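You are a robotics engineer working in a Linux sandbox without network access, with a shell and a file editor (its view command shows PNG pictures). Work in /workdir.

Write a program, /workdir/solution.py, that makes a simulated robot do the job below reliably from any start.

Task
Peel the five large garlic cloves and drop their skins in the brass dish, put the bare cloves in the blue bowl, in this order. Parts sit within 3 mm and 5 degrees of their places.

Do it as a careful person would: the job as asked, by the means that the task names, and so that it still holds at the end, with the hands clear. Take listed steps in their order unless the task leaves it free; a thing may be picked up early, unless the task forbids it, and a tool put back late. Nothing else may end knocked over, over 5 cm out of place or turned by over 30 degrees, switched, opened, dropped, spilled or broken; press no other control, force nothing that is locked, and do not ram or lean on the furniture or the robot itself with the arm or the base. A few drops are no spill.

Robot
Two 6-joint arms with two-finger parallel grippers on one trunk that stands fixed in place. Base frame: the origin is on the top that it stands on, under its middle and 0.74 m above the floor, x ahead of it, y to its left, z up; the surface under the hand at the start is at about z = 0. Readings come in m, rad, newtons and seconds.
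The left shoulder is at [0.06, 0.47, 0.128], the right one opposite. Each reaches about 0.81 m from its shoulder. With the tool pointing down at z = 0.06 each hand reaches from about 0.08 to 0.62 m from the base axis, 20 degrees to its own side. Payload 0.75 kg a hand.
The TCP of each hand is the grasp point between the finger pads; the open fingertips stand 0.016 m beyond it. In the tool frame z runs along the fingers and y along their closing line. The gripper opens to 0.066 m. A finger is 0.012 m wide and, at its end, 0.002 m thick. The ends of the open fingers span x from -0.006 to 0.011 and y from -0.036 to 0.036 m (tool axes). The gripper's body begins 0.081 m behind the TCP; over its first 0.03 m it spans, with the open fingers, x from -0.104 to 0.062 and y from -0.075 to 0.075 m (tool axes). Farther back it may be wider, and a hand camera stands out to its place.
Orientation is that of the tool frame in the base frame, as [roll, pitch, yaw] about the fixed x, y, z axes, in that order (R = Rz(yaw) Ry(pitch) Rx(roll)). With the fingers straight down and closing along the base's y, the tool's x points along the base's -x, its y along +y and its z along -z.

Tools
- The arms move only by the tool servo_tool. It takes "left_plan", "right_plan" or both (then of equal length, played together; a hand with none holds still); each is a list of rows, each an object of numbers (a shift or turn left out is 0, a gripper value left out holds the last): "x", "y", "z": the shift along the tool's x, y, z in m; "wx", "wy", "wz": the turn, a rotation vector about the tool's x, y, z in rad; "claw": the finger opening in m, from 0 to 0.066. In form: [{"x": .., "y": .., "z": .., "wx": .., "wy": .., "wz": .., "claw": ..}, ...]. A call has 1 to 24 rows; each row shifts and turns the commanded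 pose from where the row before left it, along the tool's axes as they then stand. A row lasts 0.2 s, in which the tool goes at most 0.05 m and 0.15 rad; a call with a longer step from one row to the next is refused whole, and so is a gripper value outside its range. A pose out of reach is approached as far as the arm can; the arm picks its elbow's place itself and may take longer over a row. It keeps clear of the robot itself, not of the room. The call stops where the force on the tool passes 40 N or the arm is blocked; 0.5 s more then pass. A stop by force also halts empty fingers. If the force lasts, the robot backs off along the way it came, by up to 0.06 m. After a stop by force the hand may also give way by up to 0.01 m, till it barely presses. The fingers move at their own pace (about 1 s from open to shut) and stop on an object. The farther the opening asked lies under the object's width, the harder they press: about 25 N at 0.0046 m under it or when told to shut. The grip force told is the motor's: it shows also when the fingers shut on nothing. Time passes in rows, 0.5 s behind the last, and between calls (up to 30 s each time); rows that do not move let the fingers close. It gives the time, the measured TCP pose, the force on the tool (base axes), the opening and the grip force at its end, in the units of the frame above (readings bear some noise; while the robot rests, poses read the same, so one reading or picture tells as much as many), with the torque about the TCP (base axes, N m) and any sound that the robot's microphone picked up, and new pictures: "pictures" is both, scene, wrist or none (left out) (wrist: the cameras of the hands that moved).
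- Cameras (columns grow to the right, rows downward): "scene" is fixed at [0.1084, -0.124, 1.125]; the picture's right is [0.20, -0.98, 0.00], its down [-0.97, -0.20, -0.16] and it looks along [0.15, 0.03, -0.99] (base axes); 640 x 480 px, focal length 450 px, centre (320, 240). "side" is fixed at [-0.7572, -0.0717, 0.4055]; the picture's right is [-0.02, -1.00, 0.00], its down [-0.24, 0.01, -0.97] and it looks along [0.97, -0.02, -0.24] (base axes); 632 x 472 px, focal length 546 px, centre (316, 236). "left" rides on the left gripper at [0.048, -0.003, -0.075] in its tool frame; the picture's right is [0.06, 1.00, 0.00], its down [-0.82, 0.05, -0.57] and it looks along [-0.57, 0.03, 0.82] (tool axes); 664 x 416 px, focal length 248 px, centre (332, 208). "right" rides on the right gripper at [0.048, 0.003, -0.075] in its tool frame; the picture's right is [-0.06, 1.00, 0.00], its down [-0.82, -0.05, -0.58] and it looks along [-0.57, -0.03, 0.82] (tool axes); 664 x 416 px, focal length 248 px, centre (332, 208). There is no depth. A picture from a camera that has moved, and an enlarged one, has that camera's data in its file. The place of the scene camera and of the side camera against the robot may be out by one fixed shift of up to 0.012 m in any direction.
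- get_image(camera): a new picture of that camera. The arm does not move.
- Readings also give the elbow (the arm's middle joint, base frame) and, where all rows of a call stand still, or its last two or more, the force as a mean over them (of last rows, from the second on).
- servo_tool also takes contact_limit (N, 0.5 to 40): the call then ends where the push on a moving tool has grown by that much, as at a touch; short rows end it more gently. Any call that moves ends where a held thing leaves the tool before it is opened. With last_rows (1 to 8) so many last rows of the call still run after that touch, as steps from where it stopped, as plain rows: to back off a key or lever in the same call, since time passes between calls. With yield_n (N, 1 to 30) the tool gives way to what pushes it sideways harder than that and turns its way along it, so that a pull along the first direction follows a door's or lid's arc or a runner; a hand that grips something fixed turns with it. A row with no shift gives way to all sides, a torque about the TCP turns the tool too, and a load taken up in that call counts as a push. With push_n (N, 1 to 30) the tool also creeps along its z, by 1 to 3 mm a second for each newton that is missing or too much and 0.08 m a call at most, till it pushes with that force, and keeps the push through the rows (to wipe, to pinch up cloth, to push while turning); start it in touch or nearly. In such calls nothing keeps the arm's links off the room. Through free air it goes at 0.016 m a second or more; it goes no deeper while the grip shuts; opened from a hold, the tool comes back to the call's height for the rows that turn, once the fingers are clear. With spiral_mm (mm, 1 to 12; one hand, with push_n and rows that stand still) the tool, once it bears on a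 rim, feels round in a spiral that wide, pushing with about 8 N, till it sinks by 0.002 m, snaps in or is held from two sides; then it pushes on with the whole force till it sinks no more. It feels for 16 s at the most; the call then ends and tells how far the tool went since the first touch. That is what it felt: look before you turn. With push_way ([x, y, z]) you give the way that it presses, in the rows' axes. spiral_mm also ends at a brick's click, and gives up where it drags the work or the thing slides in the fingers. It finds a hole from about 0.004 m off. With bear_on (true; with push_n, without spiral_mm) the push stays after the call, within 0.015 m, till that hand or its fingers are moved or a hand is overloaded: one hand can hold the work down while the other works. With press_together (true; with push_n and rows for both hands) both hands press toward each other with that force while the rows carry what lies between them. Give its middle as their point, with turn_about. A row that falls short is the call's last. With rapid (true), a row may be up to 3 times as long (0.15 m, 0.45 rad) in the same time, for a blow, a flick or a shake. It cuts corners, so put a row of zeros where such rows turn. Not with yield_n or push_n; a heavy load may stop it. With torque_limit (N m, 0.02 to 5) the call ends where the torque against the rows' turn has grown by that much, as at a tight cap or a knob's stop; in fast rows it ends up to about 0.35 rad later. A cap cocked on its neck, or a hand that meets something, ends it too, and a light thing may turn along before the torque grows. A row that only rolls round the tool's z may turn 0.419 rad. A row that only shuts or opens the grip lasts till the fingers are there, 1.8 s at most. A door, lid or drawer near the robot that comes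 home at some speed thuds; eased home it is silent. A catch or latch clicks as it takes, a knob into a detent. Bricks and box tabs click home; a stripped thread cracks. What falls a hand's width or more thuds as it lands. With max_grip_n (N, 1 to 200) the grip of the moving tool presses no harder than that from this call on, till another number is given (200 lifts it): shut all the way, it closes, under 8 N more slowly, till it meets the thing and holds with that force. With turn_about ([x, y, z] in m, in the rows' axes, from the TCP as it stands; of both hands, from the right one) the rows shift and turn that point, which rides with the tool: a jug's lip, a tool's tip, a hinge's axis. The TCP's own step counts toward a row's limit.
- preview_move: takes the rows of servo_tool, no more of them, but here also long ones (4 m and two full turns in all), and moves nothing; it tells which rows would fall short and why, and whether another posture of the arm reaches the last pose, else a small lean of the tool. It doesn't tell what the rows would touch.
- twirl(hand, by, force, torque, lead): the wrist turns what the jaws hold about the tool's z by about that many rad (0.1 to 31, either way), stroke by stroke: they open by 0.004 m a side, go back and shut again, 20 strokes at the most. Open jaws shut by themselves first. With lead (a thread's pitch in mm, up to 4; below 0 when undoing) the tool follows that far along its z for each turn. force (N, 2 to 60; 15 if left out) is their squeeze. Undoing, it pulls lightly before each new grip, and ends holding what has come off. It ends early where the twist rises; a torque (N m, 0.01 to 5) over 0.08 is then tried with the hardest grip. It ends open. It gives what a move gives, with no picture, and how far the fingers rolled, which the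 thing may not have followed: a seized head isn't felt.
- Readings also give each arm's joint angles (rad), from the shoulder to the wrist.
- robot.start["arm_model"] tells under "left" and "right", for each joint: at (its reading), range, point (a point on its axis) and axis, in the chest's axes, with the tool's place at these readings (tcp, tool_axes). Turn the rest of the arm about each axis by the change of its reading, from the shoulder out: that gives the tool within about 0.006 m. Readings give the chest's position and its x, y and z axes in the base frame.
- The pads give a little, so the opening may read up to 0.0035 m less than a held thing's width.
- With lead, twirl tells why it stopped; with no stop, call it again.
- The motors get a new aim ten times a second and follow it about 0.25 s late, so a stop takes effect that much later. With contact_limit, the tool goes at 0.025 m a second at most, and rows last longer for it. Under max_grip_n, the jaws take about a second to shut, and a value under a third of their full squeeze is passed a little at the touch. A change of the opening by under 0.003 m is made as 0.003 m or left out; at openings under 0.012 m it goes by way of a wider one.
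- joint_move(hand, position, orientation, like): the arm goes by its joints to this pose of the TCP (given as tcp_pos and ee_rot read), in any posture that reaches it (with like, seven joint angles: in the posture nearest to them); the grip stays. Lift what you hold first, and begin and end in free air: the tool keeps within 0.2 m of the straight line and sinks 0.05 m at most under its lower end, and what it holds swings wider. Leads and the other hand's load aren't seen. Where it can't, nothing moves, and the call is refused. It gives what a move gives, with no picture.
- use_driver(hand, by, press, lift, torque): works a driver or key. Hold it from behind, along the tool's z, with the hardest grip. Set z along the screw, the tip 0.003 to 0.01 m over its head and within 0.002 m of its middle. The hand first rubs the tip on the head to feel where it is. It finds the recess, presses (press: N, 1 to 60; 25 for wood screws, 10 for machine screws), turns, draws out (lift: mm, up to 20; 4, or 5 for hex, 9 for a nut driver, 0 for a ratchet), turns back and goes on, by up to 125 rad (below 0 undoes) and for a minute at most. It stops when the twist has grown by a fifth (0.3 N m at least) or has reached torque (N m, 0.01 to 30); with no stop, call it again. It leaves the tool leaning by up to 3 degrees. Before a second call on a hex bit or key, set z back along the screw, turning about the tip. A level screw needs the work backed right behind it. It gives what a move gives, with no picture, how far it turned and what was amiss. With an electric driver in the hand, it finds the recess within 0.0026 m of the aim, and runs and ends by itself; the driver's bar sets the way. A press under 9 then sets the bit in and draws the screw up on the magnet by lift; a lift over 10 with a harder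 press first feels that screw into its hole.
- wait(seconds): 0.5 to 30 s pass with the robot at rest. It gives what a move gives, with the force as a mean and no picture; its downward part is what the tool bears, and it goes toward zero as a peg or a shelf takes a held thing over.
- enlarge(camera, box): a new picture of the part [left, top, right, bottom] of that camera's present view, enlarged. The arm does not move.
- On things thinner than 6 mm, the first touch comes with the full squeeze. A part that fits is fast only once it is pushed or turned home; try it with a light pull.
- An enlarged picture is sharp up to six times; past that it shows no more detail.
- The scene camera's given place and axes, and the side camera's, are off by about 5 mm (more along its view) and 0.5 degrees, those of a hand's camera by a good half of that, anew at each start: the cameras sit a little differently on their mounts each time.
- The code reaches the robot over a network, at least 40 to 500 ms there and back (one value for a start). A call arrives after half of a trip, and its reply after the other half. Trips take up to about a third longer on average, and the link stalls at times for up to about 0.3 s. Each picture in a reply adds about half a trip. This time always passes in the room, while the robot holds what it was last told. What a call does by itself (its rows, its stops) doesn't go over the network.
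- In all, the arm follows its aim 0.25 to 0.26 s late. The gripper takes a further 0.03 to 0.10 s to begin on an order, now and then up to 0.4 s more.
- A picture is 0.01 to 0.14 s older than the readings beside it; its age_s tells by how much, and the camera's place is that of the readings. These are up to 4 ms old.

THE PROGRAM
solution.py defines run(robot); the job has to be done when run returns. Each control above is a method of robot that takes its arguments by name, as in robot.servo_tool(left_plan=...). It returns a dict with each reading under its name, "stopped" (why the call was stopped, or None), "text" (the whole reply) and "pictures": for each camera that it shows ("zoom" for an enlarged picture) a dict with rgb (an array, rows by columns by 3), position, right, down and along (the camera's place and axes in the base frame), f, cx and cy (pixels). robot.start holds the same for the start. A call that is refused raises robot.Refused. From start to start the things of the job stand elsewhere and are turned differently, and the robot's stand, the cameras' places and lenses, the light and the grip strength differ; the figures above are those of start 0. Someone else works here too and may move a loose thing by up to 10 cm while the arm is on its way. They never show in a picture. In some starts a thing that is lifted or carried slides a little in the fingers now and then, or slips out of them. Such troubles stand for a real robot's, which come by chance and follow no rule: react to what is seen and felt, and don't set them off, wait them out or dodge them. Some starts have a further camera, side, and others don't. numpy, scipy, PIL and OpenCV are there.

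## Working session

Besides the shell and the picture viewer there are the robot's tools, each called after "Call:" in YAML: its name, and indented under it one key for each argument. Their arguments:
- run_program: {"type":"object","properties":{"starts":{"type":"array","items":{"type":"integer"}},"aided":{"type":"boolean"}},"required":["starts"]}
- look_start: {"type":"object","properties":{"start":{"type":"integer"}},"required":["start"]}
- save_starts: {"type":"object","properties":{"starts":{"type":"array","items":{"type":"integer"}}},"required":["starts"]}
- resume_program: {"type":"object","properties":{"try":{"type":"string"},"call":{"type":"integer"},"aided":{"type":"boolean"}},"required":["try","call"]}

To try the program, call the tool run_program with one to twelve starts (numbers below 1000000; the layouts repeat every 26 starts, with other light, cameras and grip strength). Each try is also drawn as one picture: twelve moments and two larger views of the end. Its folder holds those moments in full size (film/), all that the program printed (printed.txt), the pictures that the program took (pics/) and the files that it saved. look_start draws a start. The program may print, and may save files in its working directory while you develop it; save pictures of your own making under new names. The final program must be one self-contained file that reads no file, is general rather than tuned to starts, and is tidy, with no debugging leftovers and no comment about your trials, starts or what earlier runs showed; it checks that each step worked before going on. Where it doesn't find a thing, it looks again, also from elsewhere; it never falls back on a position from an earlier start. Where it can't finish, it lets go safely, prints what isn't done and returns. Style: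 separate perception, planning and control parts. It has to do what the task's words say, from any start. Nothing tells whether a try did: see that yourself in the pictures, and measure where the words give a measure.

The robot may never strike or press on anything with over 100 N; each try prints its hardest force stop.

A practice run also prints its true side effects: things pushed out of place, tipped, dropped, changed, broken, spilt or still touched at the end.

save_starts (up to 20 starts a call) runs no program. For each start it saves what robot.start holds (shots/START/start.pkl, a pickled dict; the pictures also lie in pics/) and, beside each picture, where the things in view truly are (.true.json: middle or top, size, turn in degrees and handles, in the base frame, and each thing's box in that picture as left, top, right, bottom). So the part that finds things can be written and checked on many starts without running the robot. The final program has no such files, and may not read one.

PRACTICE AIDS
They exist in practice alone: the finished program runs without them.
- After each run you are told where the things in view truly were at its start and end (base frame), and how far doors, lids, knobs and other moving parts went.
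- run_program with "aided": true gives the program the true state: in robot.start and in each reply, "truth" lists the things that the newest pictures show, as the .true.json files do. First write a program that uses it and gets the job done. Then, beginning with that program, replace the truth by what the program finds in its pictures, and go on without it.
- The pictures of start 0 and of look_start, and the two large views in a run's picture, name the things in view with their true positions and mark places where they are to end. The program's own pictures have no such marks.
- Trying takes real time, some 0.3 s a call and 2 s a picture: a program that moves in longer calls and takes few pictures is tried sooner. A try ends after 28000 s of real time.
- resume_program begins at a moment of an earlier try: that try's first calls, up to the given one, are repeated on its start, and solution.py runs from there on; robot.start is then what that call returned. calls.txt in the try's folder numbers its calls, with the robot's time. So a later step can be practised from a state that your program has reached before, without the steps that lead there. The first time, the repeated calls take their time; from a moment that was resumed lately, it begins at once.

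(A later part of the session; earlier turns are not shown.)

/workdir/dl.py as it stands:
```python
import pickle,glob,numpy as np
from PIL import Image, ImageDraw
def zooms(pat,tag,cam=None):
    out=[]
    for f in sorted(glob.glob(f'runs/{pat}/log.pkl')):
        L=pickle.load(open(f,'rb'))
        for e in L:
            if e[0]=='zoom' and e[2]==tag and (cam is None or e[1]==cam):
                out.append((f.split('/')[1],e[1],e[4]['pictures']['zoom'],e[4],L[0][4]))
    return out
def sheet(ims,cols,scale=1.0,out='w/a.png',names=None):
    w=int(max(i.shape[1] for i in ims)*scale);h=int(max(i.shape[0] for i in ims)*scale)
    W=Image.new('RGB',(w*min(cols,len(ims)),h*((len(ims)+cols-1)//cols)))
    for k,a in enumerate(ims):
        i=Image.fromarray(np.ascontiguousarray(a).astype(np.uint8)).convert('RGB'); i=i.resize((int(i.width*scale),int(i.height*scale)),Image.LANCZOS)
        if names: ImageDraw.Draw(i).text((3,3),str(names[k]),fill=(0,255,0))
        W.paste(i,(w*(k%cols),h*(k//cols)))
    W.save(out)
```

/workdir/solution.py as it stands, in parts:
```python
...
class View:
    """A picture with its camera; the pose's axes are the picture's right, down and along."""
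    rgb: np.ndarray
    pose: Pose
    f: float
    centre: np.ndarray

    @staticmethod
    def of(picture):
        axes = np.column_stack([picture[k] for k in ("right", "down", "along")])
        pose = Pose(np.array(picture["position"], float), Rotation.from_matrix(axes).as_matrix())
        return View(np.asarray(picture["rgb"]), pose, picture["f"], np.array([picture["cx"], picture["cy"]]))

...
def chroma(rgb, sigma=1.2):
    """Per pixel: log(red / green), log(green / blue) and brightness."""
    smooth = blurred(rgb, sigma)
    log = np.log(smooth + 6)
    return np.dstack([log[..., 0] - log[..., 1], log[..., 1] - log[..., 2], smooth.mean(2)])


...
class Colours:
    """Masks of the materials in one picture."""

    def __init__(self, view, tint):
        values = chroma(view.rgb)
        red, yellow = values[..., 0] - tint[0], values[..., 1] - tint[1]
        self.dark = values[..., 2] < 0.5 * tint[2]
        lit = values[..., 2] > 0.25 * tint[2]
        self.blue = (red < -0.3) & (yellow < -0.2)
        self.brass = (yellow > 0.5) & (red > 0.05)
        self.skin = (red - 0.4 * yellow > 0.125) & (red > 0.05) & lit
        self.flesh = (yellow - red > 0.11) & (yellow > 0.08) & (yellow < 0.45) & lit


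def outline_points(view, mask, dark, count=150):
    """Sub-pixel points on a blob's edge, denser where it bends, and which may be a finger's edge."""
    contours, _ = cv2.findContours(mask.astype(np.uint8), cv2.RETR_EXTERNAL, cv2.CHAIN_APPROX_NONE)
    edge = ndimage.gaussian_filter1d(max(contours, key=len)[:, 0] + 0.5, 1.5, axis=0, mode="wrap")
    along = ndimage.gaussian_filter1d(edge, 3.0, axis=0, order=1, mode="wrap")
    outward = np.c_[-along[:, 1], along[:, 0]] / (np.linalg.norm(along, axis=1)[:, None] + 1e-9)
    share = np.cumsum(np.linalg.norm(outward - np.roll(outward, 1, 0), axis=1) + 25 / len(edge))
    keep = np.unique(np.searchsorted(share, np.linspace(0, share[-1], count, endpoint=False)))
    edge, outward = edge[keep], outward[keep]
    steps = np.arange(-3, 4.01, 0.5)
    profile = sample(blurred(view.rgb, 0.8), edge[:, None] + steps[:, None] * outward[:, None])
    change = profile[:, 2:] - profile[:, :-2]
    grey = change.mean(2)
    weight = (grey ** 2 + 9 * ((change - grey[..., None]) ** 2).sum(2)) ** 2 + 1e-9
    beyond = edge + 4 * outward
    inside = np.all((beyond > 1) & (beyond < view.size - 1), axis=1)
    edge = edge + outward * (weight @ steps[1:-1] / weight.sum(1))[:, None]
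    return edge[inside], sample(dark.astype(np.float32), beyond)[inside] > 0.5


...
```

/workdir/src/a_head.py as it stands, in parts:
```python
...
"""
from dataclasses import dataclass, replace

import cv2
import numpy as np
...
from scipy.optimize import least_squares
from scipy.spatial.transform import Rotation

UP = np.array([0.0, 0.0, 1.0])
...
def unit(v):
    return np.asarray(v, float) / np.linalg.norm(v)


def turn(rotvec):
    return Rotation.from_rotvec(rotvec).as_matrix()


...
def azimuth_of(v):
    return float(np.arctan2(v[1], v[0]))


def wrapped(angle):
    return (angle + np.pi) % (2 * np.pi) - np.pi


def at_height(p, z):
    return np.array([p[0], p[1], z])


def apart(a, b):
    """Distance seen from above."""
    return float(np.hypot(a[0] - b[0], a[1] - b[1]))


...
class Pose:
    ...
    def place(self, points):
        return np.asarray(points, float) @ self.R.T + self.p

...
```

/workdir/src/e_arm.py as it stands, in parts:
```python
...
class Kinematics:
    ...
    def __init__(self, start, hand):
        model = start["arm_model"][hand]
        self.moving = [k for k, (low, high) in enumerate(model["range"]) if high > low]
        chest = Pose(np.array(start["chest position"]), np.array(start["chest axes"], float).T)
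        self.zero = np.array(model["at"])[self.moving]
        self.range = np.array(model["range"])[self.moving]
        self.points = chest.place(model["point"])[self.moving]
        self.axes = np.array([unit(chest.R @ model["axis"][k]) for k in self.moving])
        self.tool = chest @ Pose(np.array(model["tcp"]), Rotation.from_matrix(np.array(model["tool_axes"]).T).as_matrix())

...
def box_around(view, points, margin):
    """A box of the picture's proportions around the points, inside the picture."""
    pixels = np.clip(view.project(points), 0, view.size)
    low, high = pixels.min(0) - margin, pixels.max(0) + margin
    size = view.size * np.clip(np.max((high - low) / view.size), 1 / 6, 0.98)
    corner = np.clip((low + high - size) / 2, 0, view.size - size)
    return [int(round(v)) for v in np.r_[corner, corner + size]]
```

```bash
cd /workdir && cat > src/b_shapes.py <<'E'
# ======================================================================================
# What is known of the things and of the fingers
# ======================================================================================

CLOVES = 5
COUNTER = np.array([[-0.06, -0.60], [0.66, 0.58]])     # its least and greatest x and y


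def rings(profile, section):
    """Points of a body along x, from (station, radius) in mm and a section's Fourier terms."""
    angle = np.arange(20) * np.pi / 10
    bulge = 1 + sum(c * np.cos(k * angle) + s * np.sin(k * angle) for k, c, s in section)
    return 1e-3 * np.array([[x, r * b * np.sin(a), r * b * np.cos(a)]
                            for x, r in profile for a, b in zip(angle, bulge)])


# A clove's frame starts at its root end; x runs to the tail and z is up while it lies.
SECTION = ((2, -0.055, 0.055), (3, 0.06, 0.005))
ROOT_END = rings(((-0.1, 3.5), (1.5, 6.15), (4, 7.9), (8.5, 9.1), (13, 9.4)), SECTION)
FLESH_TIP = rings(((13, 9.3), (18.5, 8.6), (23.5, 7.0), (28, 4.9), (35.5, 1.0)), SECTION)
SKIN_BELLY = rings(((13, 9.45), (18.5, 9.08), (23.5, 7.56), (28, 5.47)), SECTION)
SKIN_NECK = rings(((28, 5.47), (33, 2.7), (36.2, 1.46)), SECTION)
TAIL = np.vstack([rings(((36.2, 2.25),), ((2, 0.11, 0.16),)), rings(((44, 1.7),), ((2, -0.4, 0.05),)),
                  rings(((51.9, 1.47),), ((2, -0.22, -0.05),))])
BELLY = np.array([0.018, 0.0, 0.0])     # a point inside every kind of piece
BELLY_HEIGHT = 0.008                    # how high it is above what the piece lies on
LYING_DROOP = np.radians(11.3)


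@dataclass(frozen=True, eq=False)
class Kind:
    """A clove in its skin, a bare clove or an empty skin, as convex parts of each material."""
    name: str
    flesh: tuple
    skin: tuple

    @property
    def parts(self):
        return self.flesh + self.skin


WHOLE = Kind("unpeeled clove", (ROOT_END,), (SKIN_BELLY, SKIN_NECK, TAIL))
BARE = Kind("bare clove", (ROOT_END, FLESH_TIP), ())
SKIN = Kind("skin", (), (SKIN_BELLY, SKIN_NECK, TAIL))


@dataclass(frozen=True)
class Piece:
    kind: Kind
    pose: Pose

    @staticmethod
    def lying(kind, belly, azimuth):
        R = turn(azimuth * UP) @ turn([0.0, LYING_DROOP, 0.0])
        return Piece(kind, Pose(belly - R @ BELLY, R))

    @property
    def belly(self):
        return self.pose.place(BELLY)

    @property
    def axis(self):
        return self.pose.R[:, 0]

    @property
    def points(self):
        return self.pose.place(np.vstack(self.kind.parts))

    def at(self, station):
        return self.pose.place([station, 0.0, 0.0])

    def carried(self, frame):
        return Piece(self.kind, frame @ self.pose)


@dataclass(frozen=True)
class Vessel:
    name: str
    material: str
    radius: float
    rim: float          # heights above the counter
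    floor: float
    room: float         # radius of the floor


PLATE = Vessel("plate", "steel", 0.105, 0.014, 0.003, 0.087)
BOWL = Vessel("blue bowl", "blue", 0.0915, 0.080, 0.005, 0.050)
DISH = Vessel("brass dish", "brass", 0.068, 0.041, 0.004, 0.048)

TIP_Z = 0.0155                          # the fingertips' end, in the tool frame
TIP_NEAR, TIP_FAR = 0.0089, -0.0012     # their corners along the tool's x


def fingertip_edges(gap):
    """Points on the outline of both fingertips as the hand's camera sees it, and their tangents."""
    points, tangents = [], []
    for side in (-1, 1):
        y = gap / 2 - 0.0001
        corners = np.array([[TIP_NEAR + 0.0026, y + 0.0084, TIP_Z - 0.014], [TIP_NEAR, y + 0.0015, TIP_Z],
                            [TIP_NEAR, y, TIP_Z], [TIP_FAR, y, TIP_Z],
                            [TIP_FAR - 0.0049, y + 0.00135, TIP_Z - 0.014]]) * [1, side, 1]
        for a, b, count in zip(corners, corners[1:], (14, 2, 8, 14)):
            points.append(a + np.linspace(0.15, 0.85, count)[:, None] * (b - a))
            tangents.append(np.tile(unit(a - b) * side, (count, 1)))
    return np.vstack(points), np.vstack(tangents)


E
cp src/c_vision.py w/c_vision_old.py
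cat > src/c_vision.py <<'E'
# ======================================================================================
# Perception
# ======================================================================================

@dataclass(frozen=True)
class View:
    """A picture with its camera; the pose's axes are the picture's right, down and along.

    `tint` is how the counter looks to this camera. All colours are judged against it.
    """
    rgb: np.ndarray
    pose: Pose
    f: float
    centre: np.ndarray
    tint: np.ndarray = None

    @staticmethod
    def of(picture, tint=None):
        axes = np.column_stack([picture[k] for k in ("right", "down", "along")])
        pose = Pose(np.array(picture["position"], float), Rotation.from_matrix(axes).as_matrix())
        view = View(np.asarray(picture["rgb"]), pose, picture["f"], np.array([picture["cx"], picture["cy"]]))
        return replace(view, tint=counter_tint(view) if tint is None else tint)

    @property
    def size(self):
        return np.array(self.rgb.shape[1::-1])

    def depth(self, points):
        return (points - self.pose.p) @ self.pose.R[:, 2]

    def project(self, points):
        local = (np.asarray(points, float) - self.pose.p) @ self.pose.R
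        return self.centre + self.f * local[..., :2] / np.maximum(local[..., 2:], 1e-3)

    def rays(self, pixels):
        flat = (np.asarray(pixels, float) - self.centre) / self.f
        return np.concatenate([flat, np.ones_like(flat[..., :1])], -1) @ self.pose.R.T

    def shows(self, points):
        pixels = self.project(points)
        return np.all((pixels >= 0) & (pixels <= self.size), axis=-1)

    def box_around(self, points, margin):
        """A box of the picture's proportions around the points, inside the picture."""
        pixels = np.clip(self.project(points), 0, self.size)
        low, high = pixels.min(0) - margin, pixels.max(0) + margin
        size = self.size * np.clip(np.max((high - low) / self.size), 1 / 6, 0.98)
        corner = np.clip((low + high - size) / 2, 0, self.size - size)
        return [int(round(v)) for v in np.r_[corner, corner + size]]

    def silhouette(self, parts, pose):
        mask = np.zeros(self.rgb.shape[:2], np.uint8)
        for part in parts:
            corners = np.clip(self.project(pose.place(part)), -5000, 5000)
            cv2.fillConvexPoly(mask, cv2.convexHull(corners.astype(np.int32)), 1)
        return mask > 0


def sample(image, pixels):
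    x, y = (np.atleast_2d(pixels[..., k] - 0.5).astype(np.float32) for k in (0, 1))
    values = cv2.remap(image, x, y, cv2.INTER_LINEAR, borderMode=cv2.BORDER_REPLICATE)
    return values.reshape(pixels.shape[:-1] + image.shape[2:])


def blurred(image, sigma):
    return cv2.GaussianBlur(image.astype(np.float32), (0, 0), sigma)


def grown(mask, by):
    """The mask with its edge moved outward by so many pixels, or inward if that is below zero."""
    if by < 0:
        return ~grown(~mask, -by)
    return cv2.distanceTransform((~mask).astype(np.uint8), cv2.DIST_L2, 5) <= by


def chroma(rgb):
    """Per pixel: log(red / green), log(green / blue) and brightness."""
    smooth = blurred(rgb, 1.2)
    log = np.log(smooth + 6)
    return np.dstack([log[..., 0] - log[..., 1], log[..., 1] - log[..., 2], smooth.mean(2)])


def level_grid(low, high, cell, z):
    axes = [np.arange(a, b, cell) for a, b in zip(low, high)]
    return np.stack(np.meshgrid(*axes, [z], indexing="ij"), -1)[:, :, 0]


def counter_tint(view):
    grid = level_grid((0.0, -0.5), (0.56, 0.5), 0.008, 0.0)
    values = sample(chroma(view.rgb), view.project(grid[view.shows(grid)]))
    return np.median(values[values[:, 2] > 0.6 * np.percentile(values[:, 2], 75)], axis=0)


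class Colours:
    """Masks of the materials in one picture."""

    def __init__(self, rgb, tint):
        values = chroma(rgb)
        red, yellow, light = values[..., 0] - tint[0], values[..., 1] - tint[1], values[..., 2] / tint[2]
        self.dark = light < 0.5
        self.blue = (red < -0.3) & (yellow < -0.2)
        self.brass = (yellow > 0.45) & (red > 0.05)
        self.skin = (red - 0.4 * yellow > 0.125) & (red > 0.05) & (yellow < 0.15) & (light > 0.25)
        self.flesh = (yellow - red > 0.11) & (yellow > 0.08) & (yellow < 0.45) & (light > 0.25)
        self.light = light


def from_above(view, level, cell, reach=None):
    """Redraws the counter true to scale on one level: its points, colours and which points are in view."""
    low, high = COUNTER if reach is None else reach
    coarse = level_grid(low, high, 0.01, level)
    shown = coarse[view.shows(coarse)]
    if len(shown) == 0:
        shown = coarse[0]
    grid = level_grid(shown.min(0)[:2] - 0.01, shown.max(0)[:2] + 0.01, cell, level)
    pixels_per_cell = cell * view.f / np.median(np.abs(view.depth(shown)))
    rgb = sample(blurred(view.rgb, max(0.3 * pixels_per_cell, 0.1)), view.project(grid))
    return grid, rgb, view.shows(grid)


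def find_vessel(view, vessel, near=None):
    """The middle of a vessel's floor, found by its round rim; None if it is not in view."""
    cell = 0.002
    reach = None if near is None else (near[:2] - 0.28, near[:2] + 0.28)
    grid, rgb, shown = from_above(view, vessel.rim, cell, reach)
    colours = Colours(rgb, view.tint)
    log = np.log(rgb.mean(2) + 8)
    smooth = cv2.medianBlur(np.abs(blurred(log, 0.7) - blurred(log, 1.6)), 5) < 0.012
    if vessel.material == "steel":
        material = smooth & ~colours.dark & ~colours.blue & ~colours.brass
    else:
        material = getattr(colours, vessel.material)
    hidden = ~shown | colours.dark & smooth
    evidence = np.where(material & shown, 1.0, np.where(hidden, 0.0, -1.0)).astype(np.float32)
    offsets = cell * np.arange(-70, 71)
    beyond_rim = np.hypot(offsets, offsets[:, None]) - vessel.radius
    inner, outer = (cv2.filter2D(evidence, -1, (ring / ring.sum()).astype(np.float32), borderType=cv2.BORDER_CONSTANT)
                    for ring in ((-0.025 < beyond_rim) & (beyond_rim < 0), (0 < beyond_rim) & (beyond_rim < 0.02)))
    best = np.unravel_index(np.argmax(inner - outer), inner.shape)
    find_vessel.dbg=(inner[best],outer[best],evidence)
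    return at_height(grid[best], vessel.floor) if inner[best] > 0.1 and outer[best] < -0.1 else None


@cache
def footprint(kind):
    """Points spread evenly over a lying piece, from its belly, and whether each is on skin."""
    grid = level_grid((0.0, -0.0121), (0.055, 0.0125), 0.0022, 0.0).reshape(-1, 3)
    covers = lambda parts: np.any([Delaunay(part[:, :2]).find_simplex(grid[:, :2]) >= 0 for part in parts] or
                                  [np.zeros(len(grid))], axis=0)
    on_skin = covers(kind.skin)
    inside = on_skin | covers(kind.flesh)
    return (grid - BELLY)[inside], on_skin[inside].astype(int)


def best_footprint(masks, cell):
    """The footprint that explains most of the flesh and skin masks: its match, kind, cell and azimuth."""
    spots = np.argwhere(grown(masks.any(0), -0.002 / cell))
    spots = spots[spots.sum(1) % 2 == 0]
    azimuths = np.radians(np.arange(0, 360, 7.5))
    best = (-np.inf, 0.0, None, None, None)
    for kind in (WHOLE, BARE, SKIN) if len(spots) else ():
        points, material = footprint(kind)
        offsets = np.round(points @ turn(-azimuths[:, None] * UP) / cell).astype(int)
        hits = np.array([masks[material, spots[:, :1] + o[:, 0], spots[:, 1:] + o[:, 1]].sum(1) for o in offsets])
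        k, spot = np.unravel_index(hits.argmax(), hits.shape)
        gain = hits.max() - 0.55 * len(points)
        if gain > best[0]:
            best = (gain, hits.max() / len(points), kind, spots[spot], azimuths[k], offsets[k])
    return best[1:]


def find_pieces(view, floor=PLATE.floor):
    """The cloves and skins that lie in view."""
    cell, pad = 0.001, 36
    grid, rgb, shown = from_above(view, floor + BELLY_HEIGHT, cell)
    colours = Colours(rgb, view.tint)
    masks = np.array([colours.flesh, colours.skin]) & shown
    masks &= ~np.array([grown(grown(grown(mask, 2), -27), 35) for mask in masks])      # too large for a piece
    labels, _ = ndimage.label(grown(grown(grown(masks.any(0), 1), -4), 14))
    pieces = []
    for label, box in enumerate(ndimage.find_objects(labels), 1):
        left = np.pad(masks[(slice(None),) + box] & (labels[box] == label), ((0, 0), (pad, pad), (pad, pad)))
        while True:
            match, kind, spot, azimuth, *offsets = best_footprint(left, cell)
            if match < 0.6:
                break
            belly = grid[box][0, 0] + cell * np.r_[spot - pad, 0]
            pieces.append(Piece.lying(kind, belly, azimuth))
            find_pieces.dbg.append(round(match,2))
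            taken = np.zeros(left.shape[1:], bool)
            taken[tuple((spot + offsets[0][:, :2]).T)] = True
            left &= ~grown(taken, 2.5)
    return pieces
find_pieces.dbg=[]

E
python - <<'E'
s=open('/workdir/w/c_vision_old.py').read()
open('/workdir/src/c_vision.py','a').write('\n'+s[s.index('def outline_points'):])
h=open('/workdir/src/a_head.py').read()
h=h.replace("from dataclasses import dataclass, replace\n","from dataclasses import dataclass, replace\nfrom functools import cache\n").replace("from scipy.spatial.transform","from scipy.spatial import Delaunay\nfrom scipy.spatial.transform")
open('/workdir/src/a_head.py','w').write(h)
E
cat > lib.py <<'E'
import glob,os
for _f in ('a_head','b_shapes','c_vision'): exec(compile(open(f'/workdir/src/{_f}.py').read(),_f,'exec'))
import pickle,json
from dl import sheet,zooms
np.set_printoptions(precision=3,suppress=True,linewidth=170)
def mm(v): return np.round(np.asarray(v)*1e3,1).tolist()
def truth(n):
    T={}
    for f in glob.glob(f'/workdir/shots/{n}/pics/*.true.json'):
        for t in json.load(open(f))['things']:
            T.setdefault(t['name'],[])
            if t['centre'] not in [u['centre'] for u in T[t['name']]]: T[t['name']].append(t)
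    return T
def draw(v,pieces):
    im=np.ascontiguousarray(v.rgb.copy())
    for p in pieces:
        for part in p.kind.parts: cv2.polylines(im,[cv2.convexHull(((v.project(p.pose.place(part))-.5)*16).astype(np.int32))],True,{WHOLE:(0,255,255),BARE:(0,255,0),SKIN:(255,0,0)}[p.kind],1,cv2.LINE_AA,4)
    return im
E
cat > t1.py <<'E'
from lib import *
import time
ev=[]
for n in sorted(map(int,os.listdir('shots'))):
    s=pickle.load(open(f'shots/{n}/start.pkl','rb')); v=View.of(s['pictures']['scene']); T=truth(n%26); o=f'{n} '
    t=time.time()
    for ve,name in ((PLATE,'steel plate'),(BOWL,'peeling bowl'),(DISH,'brass dish')):
        p=find_vessel(v,ve); d=find_vessel.dbg
        o+=f"| {d[0]:.2f} {d[1]:.2f} "+('NONE' if p is None else (f"e{apart(p,T[name][0]['centre'])*1e3:.0f}" if name in T else str(np.round(p[:2],2))))
        if ve is PLATE and len(ev)<12: ev.append(np.dstack([d[2]*127+128]*3))
    print(o,round(time.time()-t,1))
sheet(ev,4,0.55)
E
python t1.py
```

```text
0 | 0.25 -0.72 e663| 1.00 -0.81 [ 0.24 -0.05]| 0.77 -1.00 e2 0.2
1 | -0.27 -0.93 NONE| 1.00 -0.73 [ 0.24 -0.05]| 0.89 -0.99 e0 0.1
2 | 0.16 -0.79 e672| 1.00 -0.86 [ 0.22 -0.04]| 0.83 -1.00 e17 0.1
3 | 0.30 -0.65 e692| 1.00 -0.78 [ 0.23 -0.05]| 0.83 -1.00 e7 0.2
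4 | -0.27 -0.99 NONE| 1.00 -0.80 e6| 0.84 -1.00 [ 0.13 -0.08] 0.2
5 | 0.20 -0.78 e674| 1.00 -0.69 [ 0.25 -0.06]| 0.87 -1.00 e13 0.2
6 | 0.17 -0.74 e747| 1.00 -0.72 [ 0.19 -0.01]| 0.91 -1.00 [ 0.07 -0.2 ] 0.2
7 | 0.26 -0.75 e677| 1.00 -0.79 [ 0.24 -0.06]| 0.82 -1.00 e6 0.2
8 | 0.19 -0.78 e669| 1.00 -0.80 e2| 0.77 -1.00 e4 0.2
9 | -0.19 -0.99 NONE| 1.00 -0.69 [ 0.23 -0.06]| 0.85 -0.99 e7 0.2
10 | 0.27 -0.76 e692| 1.00 -0.73 [ 0.24 -0.06]| 0.89 -0.99 e13 0.2
11 | -0.24 -1.00 NONE| 1.00 -0.77 [ 0.24 -0.06]| 0.83 -1.00 e4 0.2
12 | 0.01 -0.78 NONE| 1.00 -0.74 [ 0.25 -0.05]| 0.91 -0.99 e10 0.2
13 | 0.02 -0.78 NONE| 1.00 -0.79 [ 0.24 -0.05]| 0.85 -1.00 e8 0.2
14 | 0.16 -0.77 e684| 1.00 -0.80 [ 0.24 -0.06]| 0.83 -1.00 e8 0.2
15 | -0.04 -0.73 NONE| 1.00 -0.83 e4| 0.85 -0.99 e2 0.1
16 | 0.28 -0.76 e669| 1.00 -0.70 [ 0.24 -0.06]| 0.88 -1.00 e6 0.1
17 | 0.03 -0.78 NONE| 1.00 -0.89 [ 0.24 -0.05]| 0.76 -1.00 e4 0.2
18 | 0.07 -0.76 NONE| 1.00 -0.80 [ 0.24 -0.06]| 0.85 -1.00 e4 0.2
19 | -0.31 -0.93 NONE| 1.00 -0.80 e6| 0.87 -0.98 [ 0.12 -0.14] 0.1
20 | -0.16 -1.00 NONE| 1.00 -0.73 [ 0.24 -0.06]| 0.92 -1.00 e6 0.2
21 | 0.09 -0.77 NONE| 1.00 -0.74 [ 0.23 -0.05]| 0.86 -1.00 e6 0.2
22 | 0.07 -0.74 NONE| 1.00 -0.74 [0.26 0.  ]| 0.89 -1.00 e21 0.1
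23 | -0.36 -0.98 NONE| 1.00 -0.81 [ 0.24 -0.06]| 0.87 -0.99 e6 0.2
24 | 0.14 -0.77 e686| 1.00 -0.72 [ 0.24 -0.06]| 0.87 -1.00 e4 0.2
25 | -0.34 -0.98 NONE| 1.00 -0.83 [0.19 0.  ]| 0.87 -0.99 [ 0.08 -0.19] 0.1
26 | 0.28 -0.81 e682| 1.00 -0.73 [ 0.23 -0.07]| 0.87 -1.00 e17 0.2
27 | -0.07 -0.79 NONE| 1.00 -0.76 [ 0.24 -0.06]| 0.85 -1.00 e8 0.2
28 | 0.00 -0.78 NONE| 1.00 -0.73 [ 0.24 -0.06]| 0.86 -1.00 e11 0.2
29 | 0.02 -0.79 NONE| 1.00 -0.78 [ 0.24 -0.05]| 0.81 -1.00 e7 0.2
30 | 0.08 -0.65 NONE| 1.00 -0.80 e10| 0.87 -1.00 [ 0.11 -0.09] 0.2
31 | 0.07 -0.79 NONE| 1.00 -0.84 [ 0.24 -0.05]| 0.76 -1.00 e0 0.2
32 | -0.29 -0.92 NONE| 1.00 -0.80 [0.18 0.  ]| 0.91 -0.98 [ 0.06 -0.19] 0.2
33 | 0.08 -0.78 NONE| 1.00 -0.70 [ 0.24 -0.05]| 0.88 -1.00 e0 0.2
34 | 0.10 -0.83 NONE| 1.00 -0.78 e14| 0.86 -1.00 e12 0.2
35 | 0.18 -0.81 e673| 1.00 -0.80 [ 0.23 -0.05]| 0.73 -1.00 e14 0.2
36 | 0.08 -0.77 NONE| 1.00 -0.73 [ 0.24 -0.05]| 0.91 -1.00 e6 0.2
37 | 0.01 -0.79 NONE| 1.00 -0.70 [ 0.24 -0.05]| 0.92 -1.00 e6 0.2
38 | -0.27 -0.99 NONE| 1.00 -0.76 [ 0.26 -0.05]| 0.81 -1.00 e20 0.2
39 | 0.30 -0.76 e662| 1.00 -0.79 [ 0.24 -0.06]| 0.85 -1.00 e6 0.2
40 | -0.04 -0.80 NONE| 1.00 -0.71 [ 0.23 -0.05]| 0.84 -1.00 e6 0.2
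41 | 0.19 -0.74 e719| 1.00 -0.70 e10| 0.79 -1.00 e12 0.2
42 | -0.32 -0.99 NONE| 1.00 -0.74 [ 0.25 -0.06]| 0.94 -0.99 e21 0.1
43 | 0.09 -0.78 NONE| 1.00 -0.78 [ 0.23 -0.04]| 0.85 -1.00 e14 0.2
44 | -0.01 -0.78 NONE| 1.00 -0.85 [ 0.23 -0.05]| 0.79 -1.00 e4 0.2
45 | 0.08 -0.81 NONE| 1.00 -0.84 e13| 0.77 -1.00 [ 0.11 -0.14] 0.2
46 | 0.06 -0.76 NONE| 1.00 -0.80 [ 0.23 -0.06]| 0.88 -0.99 e8 0.2
47 | -0.03 -0.80 NONE| 1.00 -0.77 [ 0.24 -0.05]| 0.86 -1.00 e7 0.2
48 | 0.29 -0.71 e739| 1.00 -0.79 [ 0.24 -0.01]| 0.80 -1.00 e8 0.2
49 | -0.21 -0.99 NONE| 1.00 -0.70 [ 0.25 -0.06]| 0.90 -0.99 e17 0.2
50 | -0.30 -0.99 NONE| 1.00 -0.68 [ 0.24 -0.06]| 0.93 -0.97 e8 0.2
51 | -0.01 -0.73 NONE| 1.00 -0.74 [ 0.2  -0.01]| 0.89 -1.00 [ 0.08 -0.19] 0.2
56 | -0.28 -0.97 NONE| 1.00 -0.77 e14| 0.88 -1.00 [ 0.13 -0.1 ] 0.2
58 | 0.06 -0.78 NONE| 1.00 -0.79 [ 0.18 -0.01]| 0.84 -0.99 [ 0.06 -0.19] 0.1
71 | 0.00 -0.81 NONE| 1.00 -0.81 e14| 0.81 -1.00 [ 0.11 -0.15] 0.1
77 | -0.32 -0.97 NONE| 1.00 -0.79 [ 0.19 -0.02]| 0.88 -1.00 [ 0.07 -0.2 ] 0.1
82 | 0.25 -0.56 e826| 1.00 -0.79 e17| 0.85 -1.00 [ 0.11 -0.1 ] 0.2
84 | -0.01 -0.79 NONE| 1.00 -0.76 [0.2  0.01]| 0.78 -1.00 [ 0.08 -0.18] 0.2
97 | -0.02 -0.75 NONE| 1.00 -0.82 e3| 0.89 -1.00 [ 0.12 -0.14] 0.2
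103 | -0.15 -0.79 NONE| 1.00 -0.85 [ 0.18 -0.  ]| 0.79 -1.00 [ 0.07 -0.19] 0.2
108 | -0.27 -0.99 NONE| 1.00 -0.65 e6| 0.93 -0.95 [ 0.12 -0.09] 0.2
110 | -0.23 -0.99 NONE| 1.00 -0.83 [0.2  0.01]| 0.78 -1.00 [ 0.08 -0.18] 0.2
123 | -0.20 -0.78 NONE| 1.00 -0.84 e8| 0.86 -1.00 [ 0.13 -0.14] 0.2
129 | -0.34 -1.00 NONE| 1.00 -0.79 [ 0.19 -0.  ]| 0.85 -1.00 [ 0.07 -0.19] 0.2
134 | -0.23 -0.98 NONE| 1.00 -0.69 e8| 0.93 -1.00 [ 0.13 -0.09] 0.2
155 | -0.28 -0.93 NONE| 1.00 -0.82 [0.19 0.  ]| 0.82 -1.00 [ 0.07 -0.18] 0.2
```

View /workdir/w/a.png

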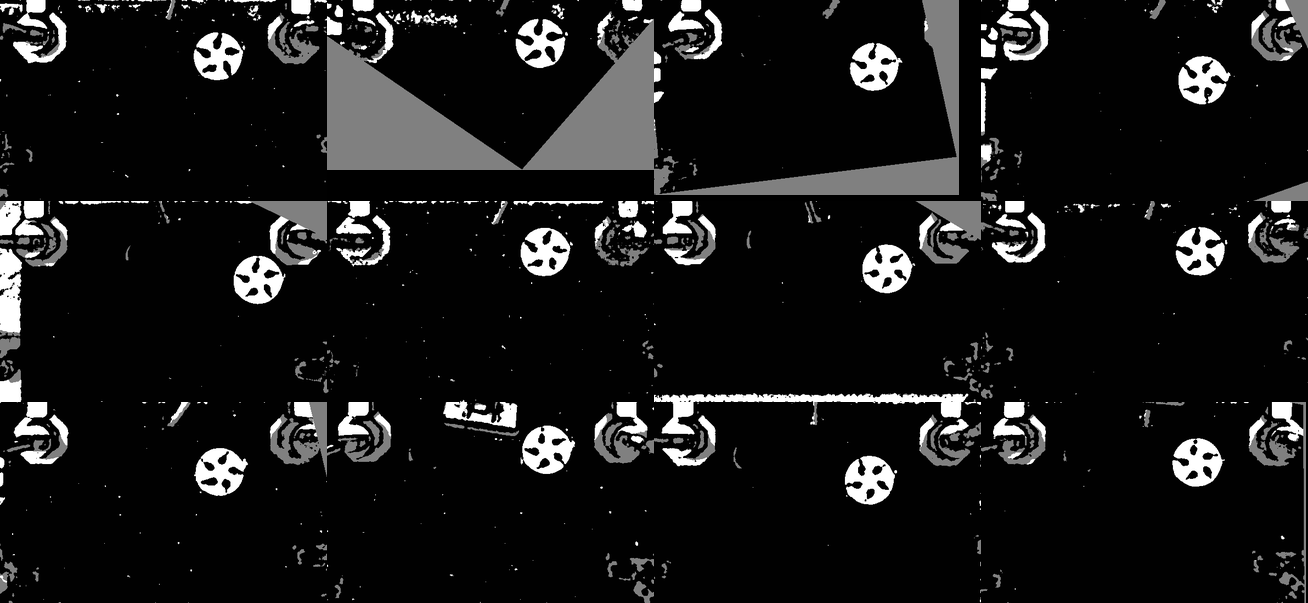

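```bash
cd /workdir && python - <<'E'
s=open('src/c_vision.py').read()
a=s.index('    if vessel.material == "steel":'); b=s.index('@cache')
s=s[:a]+'''    smooth = grown(grown(smooth, -2), 2)
    if vessel is PLATE:
        material, radius = smooth & ~colours.dark & ~colours.blue & ~colours.brass, vessel.room
    else:
        material, radius = getattr(colours, vessel.material), vessel.radius
    hidden = ~shown | grown(colours.dark & smooth, 3) | grown(grown(colours.skin | colours.flesh, -1.5), 5)
    evidence = np.where(material & shown, 1.0, np.where(hidden, 0.0, -1.0)).astype(np.float32)
    offsets = cell * np.arange(-60, 61)
    beyond = np.hypot(offsets, offsets[:, None]) - radius
    inner, outer = (cv2.filter2D(evidence, -1, (ring / ring.sum()).astype(np.float32), borderType=cv2.BORDER_CONSTANT)
                    for ring in ((-0.035 < beyond) & (beyond < 0), (0 < beyond) & (beyond < 0.025)))
    best = np.unravel_index(np.argmax(inner - outer), inner.shape)
    find_vessel.dbg=(inner[best],outer[best],evidence)
    return at_height(grid[best], vessel.floor) if inner[best] > 0.3 and outer[best] < -0.3 else None


'''+s[b:]
open('src/c_vision.py','w').write(s)
E
python t1.py | awk '{print $1,$2,$3,$4,$5,$6,$7}' | paste - - - -
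cat > t2.py <<'E'
from lib import *
import time
ims=[];names=[]
for name,cam,z,r,start in zooms('006*','plate'):
    tint=View.of(start['pictures'][cam]).tint; v=View.of(z,tint); find_pieces.dbg=[]
    t=time.time(); P=find_pieces(v); 
    T=[t_ for t_ in start['truth'] if t_['name']=='large garlic clove']
    err=[]
    for p in P:
        if T:
            u=min(T,key=lambda u:apart(u['centre'],p.belly)); err.append((round(apart(u['centre'],p.belly)*1e3),round(np.degrees(wrapped(azimuth_of(p.axis)-np.radians(u['yaw']-90))))))
    print(name,cam,[p.kind.name[0] for p in P],np.array(find_pieces.dbg),err,round(time.time()-t,2)); ims.append(draw(v,P)); names.append(name)
sheet(ims,4,0.5,names=names)
E
python t2.py
```

```text
0 | 0.69 -0.93 e8| 1.00 -0.85	1 | 0.65 -0.85 e2| 1.00 -0.79	2 | 0.81 -0.92 e26| 1.00 -0.89	3 | 0.78 -0.89 e9| 1.00 -0.83
4 | 0.82 -0.87 e4| 1.00 -0.85	5 | 0.78 -0.88 e12| 1.00 -0.76	6 | 0.82 -0.87 e14| 1.00 -0.79	7 | 0.69 -0.91 e12| 1.00 -0.84
8 | 0.80 -0.88 e4| 1.00 -0.84	9 | 0.82 -0.86 e11| 1.00 -0.76	10 | 0.81 -0.86 e16| 1.00 -0.79	11 | 0.82 -0.89 e9| 1.00 -0.82
12 | 0.83 -0.85 e8| 1.00 -0.80	13 | 0.71 -0.92 e6| 1.00 -0.84	14 | 0.78 -0.93 e16| 1.00 -0.84	15 | 0.65 -0.94 e8| 1.00 -0.87
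16 | 0.77 -0.87 e9| 1.00 -0.77	17 | 0.76 -0.97 e10| 1.00 -0.92	18 | 0.79 -0.89 e9| 1.00 -0.84	19 | 0.63 -0.87 e4| 1.00 -0.84
20 | 0.81 -0.77 e9| 1.00 -0.79	21 | 0.67 -0.88 e4| 1.00 -0.80	22 | 0.74 -0.87 e20| 1.00 -0.80	23 | 0.59 -0.95 e9| 1.00 -0.85
24 | 0.77 -0.88 e6| 1.00 -0.78	25 | 0.62 -0.92 e8| 1.00 -0.87	26 | 0.75 -0.87 e21| 1.00 -0.79	27 | 0.65 -0.90 e14| 1.00 -0.81
28 | 0.83 -0.93 e13| 1.00 -0.79	29 | 0.86 -0.93 e1| 1.00 -0.83	30 | 0.76 -0.86 e8| 1.00 -0.85	31 | 0.76 -0.93 e5| 1.00 -0.87
32 | 0.62 -0.93 e8| 1.00 -0.85	33 | 0.69 -0.88 e2| 1.00 -0.77	34 | 0.75 -0.90 e14| 1.00 -0.83	35 | 0.73 -0.94 e13| 1.00 -0.84
36 | 0.82 -0.86 e6| 1.00 -0.79	37 | 0.69 -0.89 e5| 1.00 -0.76	38 | 0.77 -0.92 e15| 1.00 -0.82	39 | 0.70 -0.90 e9| 1.00 -0.84
40 | 0.73 -0.86 e10| 1.00 -0.78	41 | 0.71 -0.89 e11| 1.00 -0.77	42 | 0.67 -0.91 e19| 1.00 -0.80	43 | 0.75 -0.92 e17| 1.00 -0.83
44 | 0.81 -0.95 e10| 1.00 -0.89	45 | 0.68 -0.95 e13| 1.00 -0.87	46 | 0.74 -0.93 e11| 1.00 -0.84	47 | 0.68 -0.92 e2| 1.00 -0.82
48 | 0.76 -0.92 e11| 1.00 -0.84	49 | 0.84 -0.86 e17| 1.00 -0.77	50 | 0.68 -0.87 e4| 1.00 -0.75	51 | 0.69 -0.89 e19| 1.00 -0.80
56 | 0.77 -0.86 e21| 1.00 -0.82	58 | 0.74 -0.92 e13| 1.00 -0.84	71 | 0.72 -0.93 e14| 1.00 -0.85	77 | 0.65 -0.91 e21| 1.00 -0.84
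82 | 0.81 -0.88 e21| 1.00 -0.84	84 | 0.79 -0.91 e10| 1.00 -0.81	97 | 0.62 -0.88 e7| 1.00 -0.86	103 | 0.65 -0.95 e8| 1.00 -0.89
108 | 0.69 -0.80 e2| 1.00 -0.73	110 | 0.82 -0.93 e3| 1.00 -0.87	123 | 0.62 -0.93 e12| 1.00 -0.88	129 | 0.67 -0.91 e5| 1.00 -0.84
134 | 0.78 -0.87 e10| 1.00 -0.76	155 | 0.64 -0.86 e5| 1.00 -0.86		
006_start15 scene ['u', 'u', 'u', 'u', 'u'] [0.72 0.83 0.72 0.84 0.85] [(7, 5), (5, 4), (3, -2), (5, -1), (6, 3)] 0.14
006_start15 side ['b', 'u', 's', 's', 's', 'u', 'u', 'b'] [0.96 0.88 1.   0.82 0.75 0.64 0.89 0.93] [(15, 56), (26, -4), (20, 5), (27, 93), (9, -174), (8, -26), (21, 14), (21, -31)] 0.43
006_start19 scene ['u', 'u', 'u', 'u', 'u'] [0.65 0.72 0.83 0.86 0.83] [(7, 0), (6, -8), (4, 5), (4, 0), (4, 4)] 0.09
006_start19 side ['u', 's', 's', 'u', 'b'] [0.87 0.96 1.   0.88 0.86] [(13, -11), (9, -8), (10, 7), (5, 15), (15, -146)] 0.19
006_start2 scene ['u', 'u', 'u', 'u', 'u'] [0.83 0.75 0.84 0.76 0.89] [(24, 6), (24, 5), (22, 4), (20, -2), (23, -3)] 0.1
006_start2 side ['u', 's', 's', 'b', 'u', 's', 's'] [0.88 0.99 0.7  0.93 0.86 1.   0.71] [(14, -16), (11, -9), (9, 148), (7, -4), (2, 26), (9, 6), (13, 81)] 0.3
006_start20 scene ['u', 'u', 'u', 'u', 'u'] [0.85 0.64 0.83 0.83 0.89] [(6, -2), (5, -1), (6, 5), (10, -8), (7, -3)] 0.1
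006_start20 side ['u', 'b', 's', 's', 's', 'b', 'u', 's', 's'] [0.89 0.94 0.99 0.76 0.7  0.91 0.85 0.69 0.63] [(12, -3), (4, -124), (7, -2), (13, 178), (21, 87), (12, -38), (8, 14), (11, 150), (18, -16)] 0.4
006_start23 scene ['u', 'u', 'u', 'u', 'u'] [0.71 0.78 0.75 0.78 0.81] [(9, 4), (6, -3), (10, 2), (8, -3), (8, 1)] 0.09
006_start23 side ['b', 's', 's', 's', 's', 's', 'u', 'b'] [0.96 0.99 0.88 0.75 1.   0.6  0.94 0.96] [(7, 70), (15, -10), (18, 92), (5, 147), (9, 11), (11, 71), (9, 20), (11, -156)] 0.38
006_start25 scene ['u', 'u', 'u', 'u', 'u'] [0.7  0.71 0.79 0.83 0.79] [(3, 4), (4, -2), (4, 3), (5, -2), (3, 2)] 0.1
006_start25 side ['b', 's', 's', 's', 'u', 'b'] [0.92 0.99 0.76 0.99 0.91 0.89] [(13, 70), (11, -10), (15, 101), (14, 5), (11, 13), (11, 18)] 0.23
006_start3 scene ['u', 'u', 'u', 'u', 'u'] [0.83 0.87 0.71 0.84 0.84] [(10, 5), (9, 3), (9, -2), (8, -4), (6, -9)] 0.1
006_start3 side ['b', 's', 's', 'b', 's', 's', 's', 'b', 'u'] [0.96 0.99 0.82 0.64 0.61 1.   0.75 0.97 0.9 ] [(16, 63), (19, 140), (13, 85), (17, -47), (30, -2), (13, 6), (10, 66), (13, 3), (14, 21)] 0.32
006_start4 scene ['u', 'u', 'u', 'u', 'u'] [0.84 0.78 0.87 0.76 0.88] [(5, 3), (7, 2), (7, 1), (9, -4), (6, 0)] 0.1
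006_start4 side ['u', 'u', 's', 's', 'u', 'u', 'b'] [0.9  0.85 1.   0.78 0.6  0.92 0.98] [(8, -15), (1, -7), (0, 11), (19, 70), (19, -7), (7, 18), (5, -20)] 0.42
006_start5 scene ['u', 'u', 'u', 'u', 'u'] [0.81 0.82 0.72 0.84 0.81] [(12, 1), (13, 0), (11, 2), (13, -1), (14, -6)] 0.09
006_start5 side ['u', 's', 's', 's', 'b', 'u'] [0.85 0.98 0.65 1.   0.94 0.89] [(8, -15), (13, -7), (6, -67), (12, 9), (16, -151), (11, 17)] 0.22
006_start8 scene ['u', 'u', 'u', 'u', 'u'] [0.85 0.84 0.72 0.85 0.8 ] [(2, 2), (3, -1), (6, 1), (3, -1), (4, -6)] 0.09
006_start8 side ['u', 's', 's', 'u', 'b', 'b', 's'] [0.87 0.98 0.64 0.87 0.85 0.94 0.67] [(14, -8), (13, 2), (9, 77), (8, 9), (16, 144), (16, 60), (7, 90)] 0.24
```

View /workdir/w/a.png

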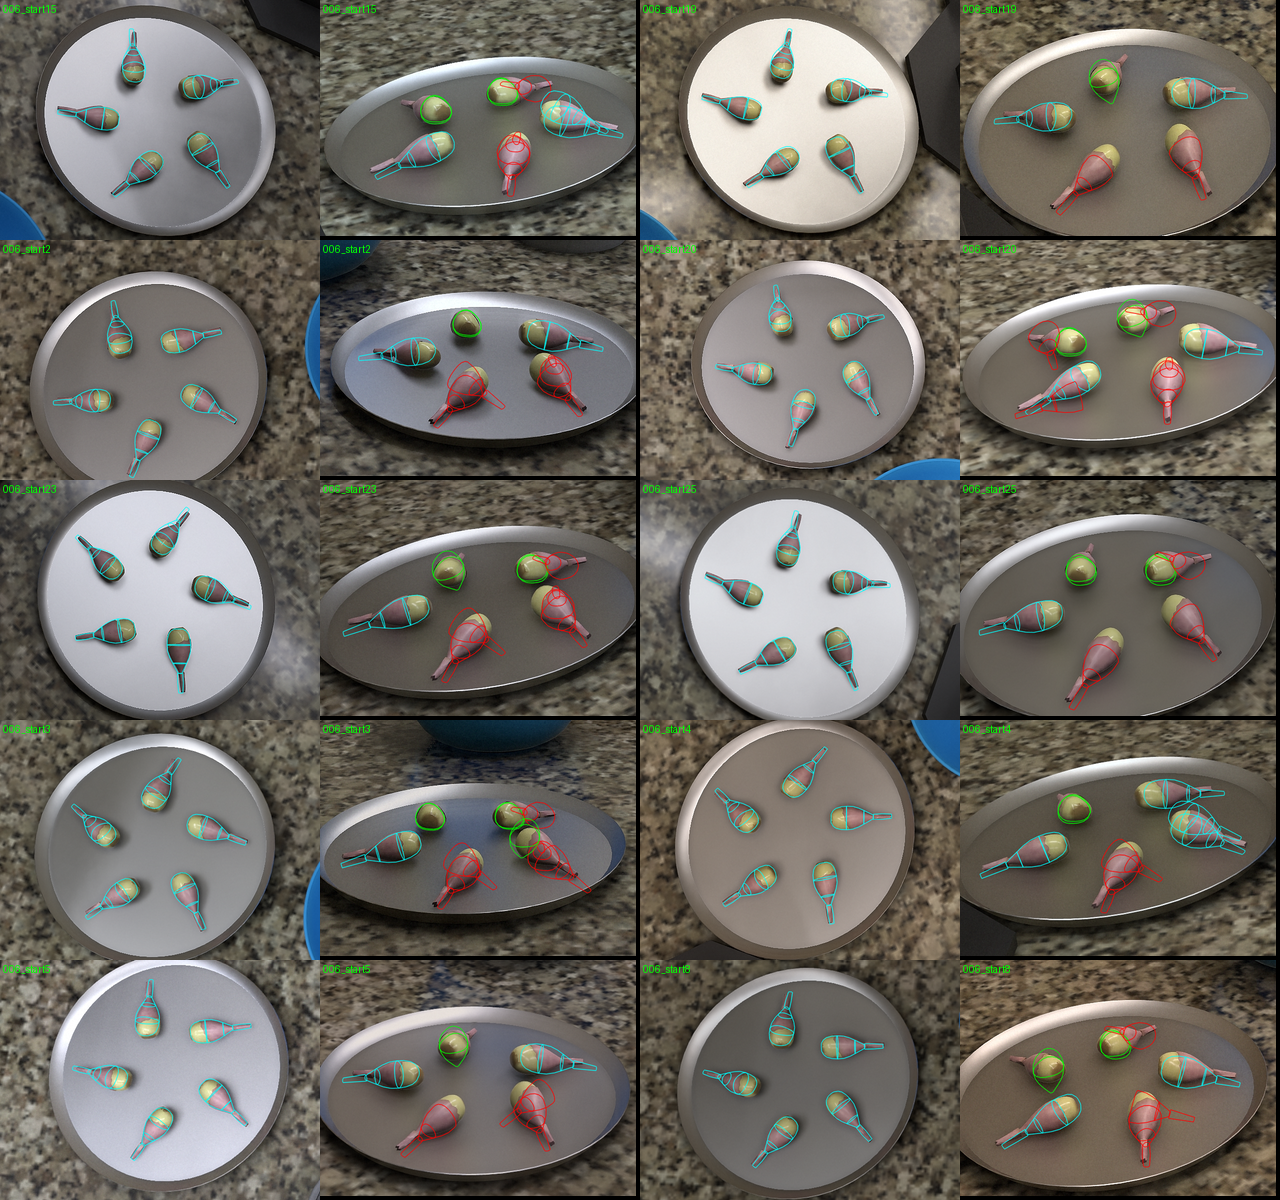

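```bash
cd /workdir && cat > t3.py <<'E'
from lib import *
ims=[];names=[]
for name,cam,z,r,start in zooms('006*','plate','scene'):
    tint=View.of(start['pictures'][cam]).tint; v=View.of(z,tint)
    P=find_pieces(v); c=np.mean([p.belly for p in P],0)
    grid,rgb,shown=from_above(v,0.011,0.001,(c[:2]-0.11,c[:2]+0.11)); C=Colours(rgb,tint)
    m=np.dstack([C.skin*255,C.flesh*255,C.dark*100]); ch=chroma(rgb)-tint
    if len(ims)<20: ims+= [rgb[:230,:230],m[:230,:230]]; names+=[name,'']
    f=lambda s:np.array([ch[tuple(np.round((p.at(s)-grid[0,0])[:2]/0.001).astype(int))] for p in P])
    print(name,tint,'flesh',f(0.006)[:,:2].round(2).tolist(),'skin',f(0.021)[:,:2].round(2).tolist(),'tail',f(0.043)[:,:2].mean(0).round(2))
sheet(ims,6,1.0,names=names)
E
python t3.py
```

```text
006_start15 [ 0.045  0.089 97.625] flesh [[-0.029999999329447746, 0.23999999463558197], [-0.029999999329447746, 0.27000001072883606], [-0.029999999329447746, 0.2800000011920929], [-0.03999999910593033, 0.25999999046325684], [-0.029999999329447746, 0.18000000715255737]] skin [[0.18000000715255737, -0.14000000059604645], [0.18000000715255737, -0.14000000059604645], [0.20999999344348907, -0.11999999731779099], [0.20999999344348907, -0.11999999731779099], [0.18000000715255737, -0.15000000596046448]] tail [ 0.15 -0.14]
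006_start19 [ 0.1    0.201 89.203] flesh [[-0.03999999910593033, 0.2199999988079071], [-0.03999999910593033, 0.23000000417232513], [-0.03999999910593033, 0.25999999046325684], [-0.03999999910593033, 0.25999999046325684], [-0.03999999910593033, 0.18000000715255737]] skin [[0.17000000178813934, -0.15000000596046448], [0.20000000298023224, -0.12999999523162842], [0.17000000178813934, -0.14000000059604645], [0.20999999344348907, -0.12999999523162842], [0.17000000178813934, -0.15000000596046448]] tail [ 0.14 -0.13]
006_start2 [ 0.086  0.157 79.997] flesh [[-0.05999999865889549, 0.1899999976158142], [-0.05000000074505806, 0.14000000059604645], [-0.05999999865889549, 0.15000000596046448], [-0.05000000074505806, 0.20000000298023224], [-0.05999999865889549, 0.14000000059604645]] skin [[0.1599999964237213, -0.1899999976158142], [0.17000000178813934, -0.18000000715255737], [0.14000000059604645, -0.1899999976158142], [0.20999999344348907, -0.17000000178813934], [0.14000000059604645, -0.18000000715255737]] tail [ 0.17 -0.18]
006_start20 [ 0.101  0.162 95.779] flesh [[-0.05000000074505806, 0.20000000298023224], [-0.05999999865889549, 0.14000000059604645], [-0.05000000074505806, 0.1599999964237213], [-0.05000000074505806, 0.1599999964237213], [-0.05999999865889549, 0.11999999731779099]] skin [[0.15000000596046448, -0.18000000715255737], [0.17000000178813934, -0.18000000715255737], [0.12999999523162842, -0.18000000715255737], [0.20000000298023224, -0.1599999964237213], [0.12999999523162842, -0.18000000715255737]] tail [ 0.15 -0.17]
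006_start23 [ 0.045  0.103 95.515] flesh [[-0.029999999329447746, 0.23999999463558197], [-0.029999999329447746, 0.25999999046325684], [-0.029999999329447746, 0.23999999463558197], [-0.03999999910593033, 0.23999999463558197], [-0.03999999910593033, 0.1899999976158142]] skin [[0.1899999976158142, -0.15000000596046448], [0.20999999344348907, -0.14000000059604645], [0.1899999976158142, -0.1599999964237213], [0.20999999344348907, -0.12999999523162842], [0.20999999344348907, -0.15000000596046448]] tail [ 0.13 -0.15]
006_start25 [ 0.052  0.124 83.443] flesh [[-0.03999999910593033, 0.23999999463558197], [-0.029999999329447746, 0.25999999046325684], [-0.03999999910593033, 0.23000000417232513], [-0.03999999910593033, 0.25], [-0.03999999910593033, 0.1599999964237213]] skin [[0.17000000178813934, -0.15000000596046448], [0.20999999344348907, -0.15000000596046448], [0.17000000178813934, -0.15000000596046448], [0.2199999988079071, -0.14000000059604645], [0.1899999976158142, -0.15000000596046448]] tail [ 0.14 -0.15]
006_start3 [ 0.043  0.136 89.148] flesh [[-0.05000000074505806, 0.15000000596046448], [-0.03999999910593033, 0.18000000715255737], [-0.05000000074505806, 0.15000000596046448], [-0.05000000074505806, 0.10999999940395355], [-0.05000000074505806, 0.15000000596046448]] skin [[0.17000000178813934, -0.18000000715255737], [0.15000000596046448, -0.18000000715255737], [0.20000000298023224, -0.17000000178813934], [0.14000000059604645, -0.18000000715255737], [0.20999999344348907, -0.17000000178813934]] tail [ 0.17 -0.18]
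006_start4 [ 0.129  0.209 85.932] flesh [[-0.05999999865889549, 0.20000000298023224], [-0.05999999865889549, 0.18000000715255737], [-0.05999999865889549, 0.15000000596046448], [-0.05999999865889549, 0.15000000596046448], [-0.05999999865889549, 0.1599999964237213]] skin [[0.14000000059604645, -0.18000000715255737], [0.18000000715255737, -0.17000000178813934], [0.14000000059604645, -0.1899999976158142], [0.1899999976158142, -0.1599999964237213], [0.1599999964237213, -0.18000000715255737]] tail [ 0.16 -0.18]
006_start5 [  0.05    0.099 107.313] flesh [[-0.05000000074505806, 0.17000000178813934], [-0.05000000074505806, 0.18000000715255737], [-0.05000000074505806, 0.18000000715255737], [-0.05000000074505806, 0.12999999523162842], [-0.05000000074505806, 0.15000000596046448]] skin [[0.15000000596046448, -0.18000000715255737], [0.14000000059604645, -0.18000000715255737], [0.1899999976158142, -0.18000000715255737], [0.15000000596046448, -0.18000000715255737], [0.18000000715255737, -0.17000000178813934]] tail [ 0.13 -0.18]
006_start8 [ 0.081  0.178 71.86 ] flesh [[-0.05000000074505806, 0.17000000178813934], [-0.05000000074505806, 0.1899999976158142], [-0.05999999865889549, 0.15000000596046448], [-0.05999999865889549, 0.11999999731779099], [-0.05999999865889549, 0.11999999731779099]] skin [[0.15000000596046448, -0.1899999976158142], [0.14000000059604645, -0.1899999976158142], [0.1899999976158142, -0.1899999976158142], [0.12999999523162842, -0.1899999976158142], [0.20000000298023224, -0.17000000178813934]] tail [ 0.16 -0.18]
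```

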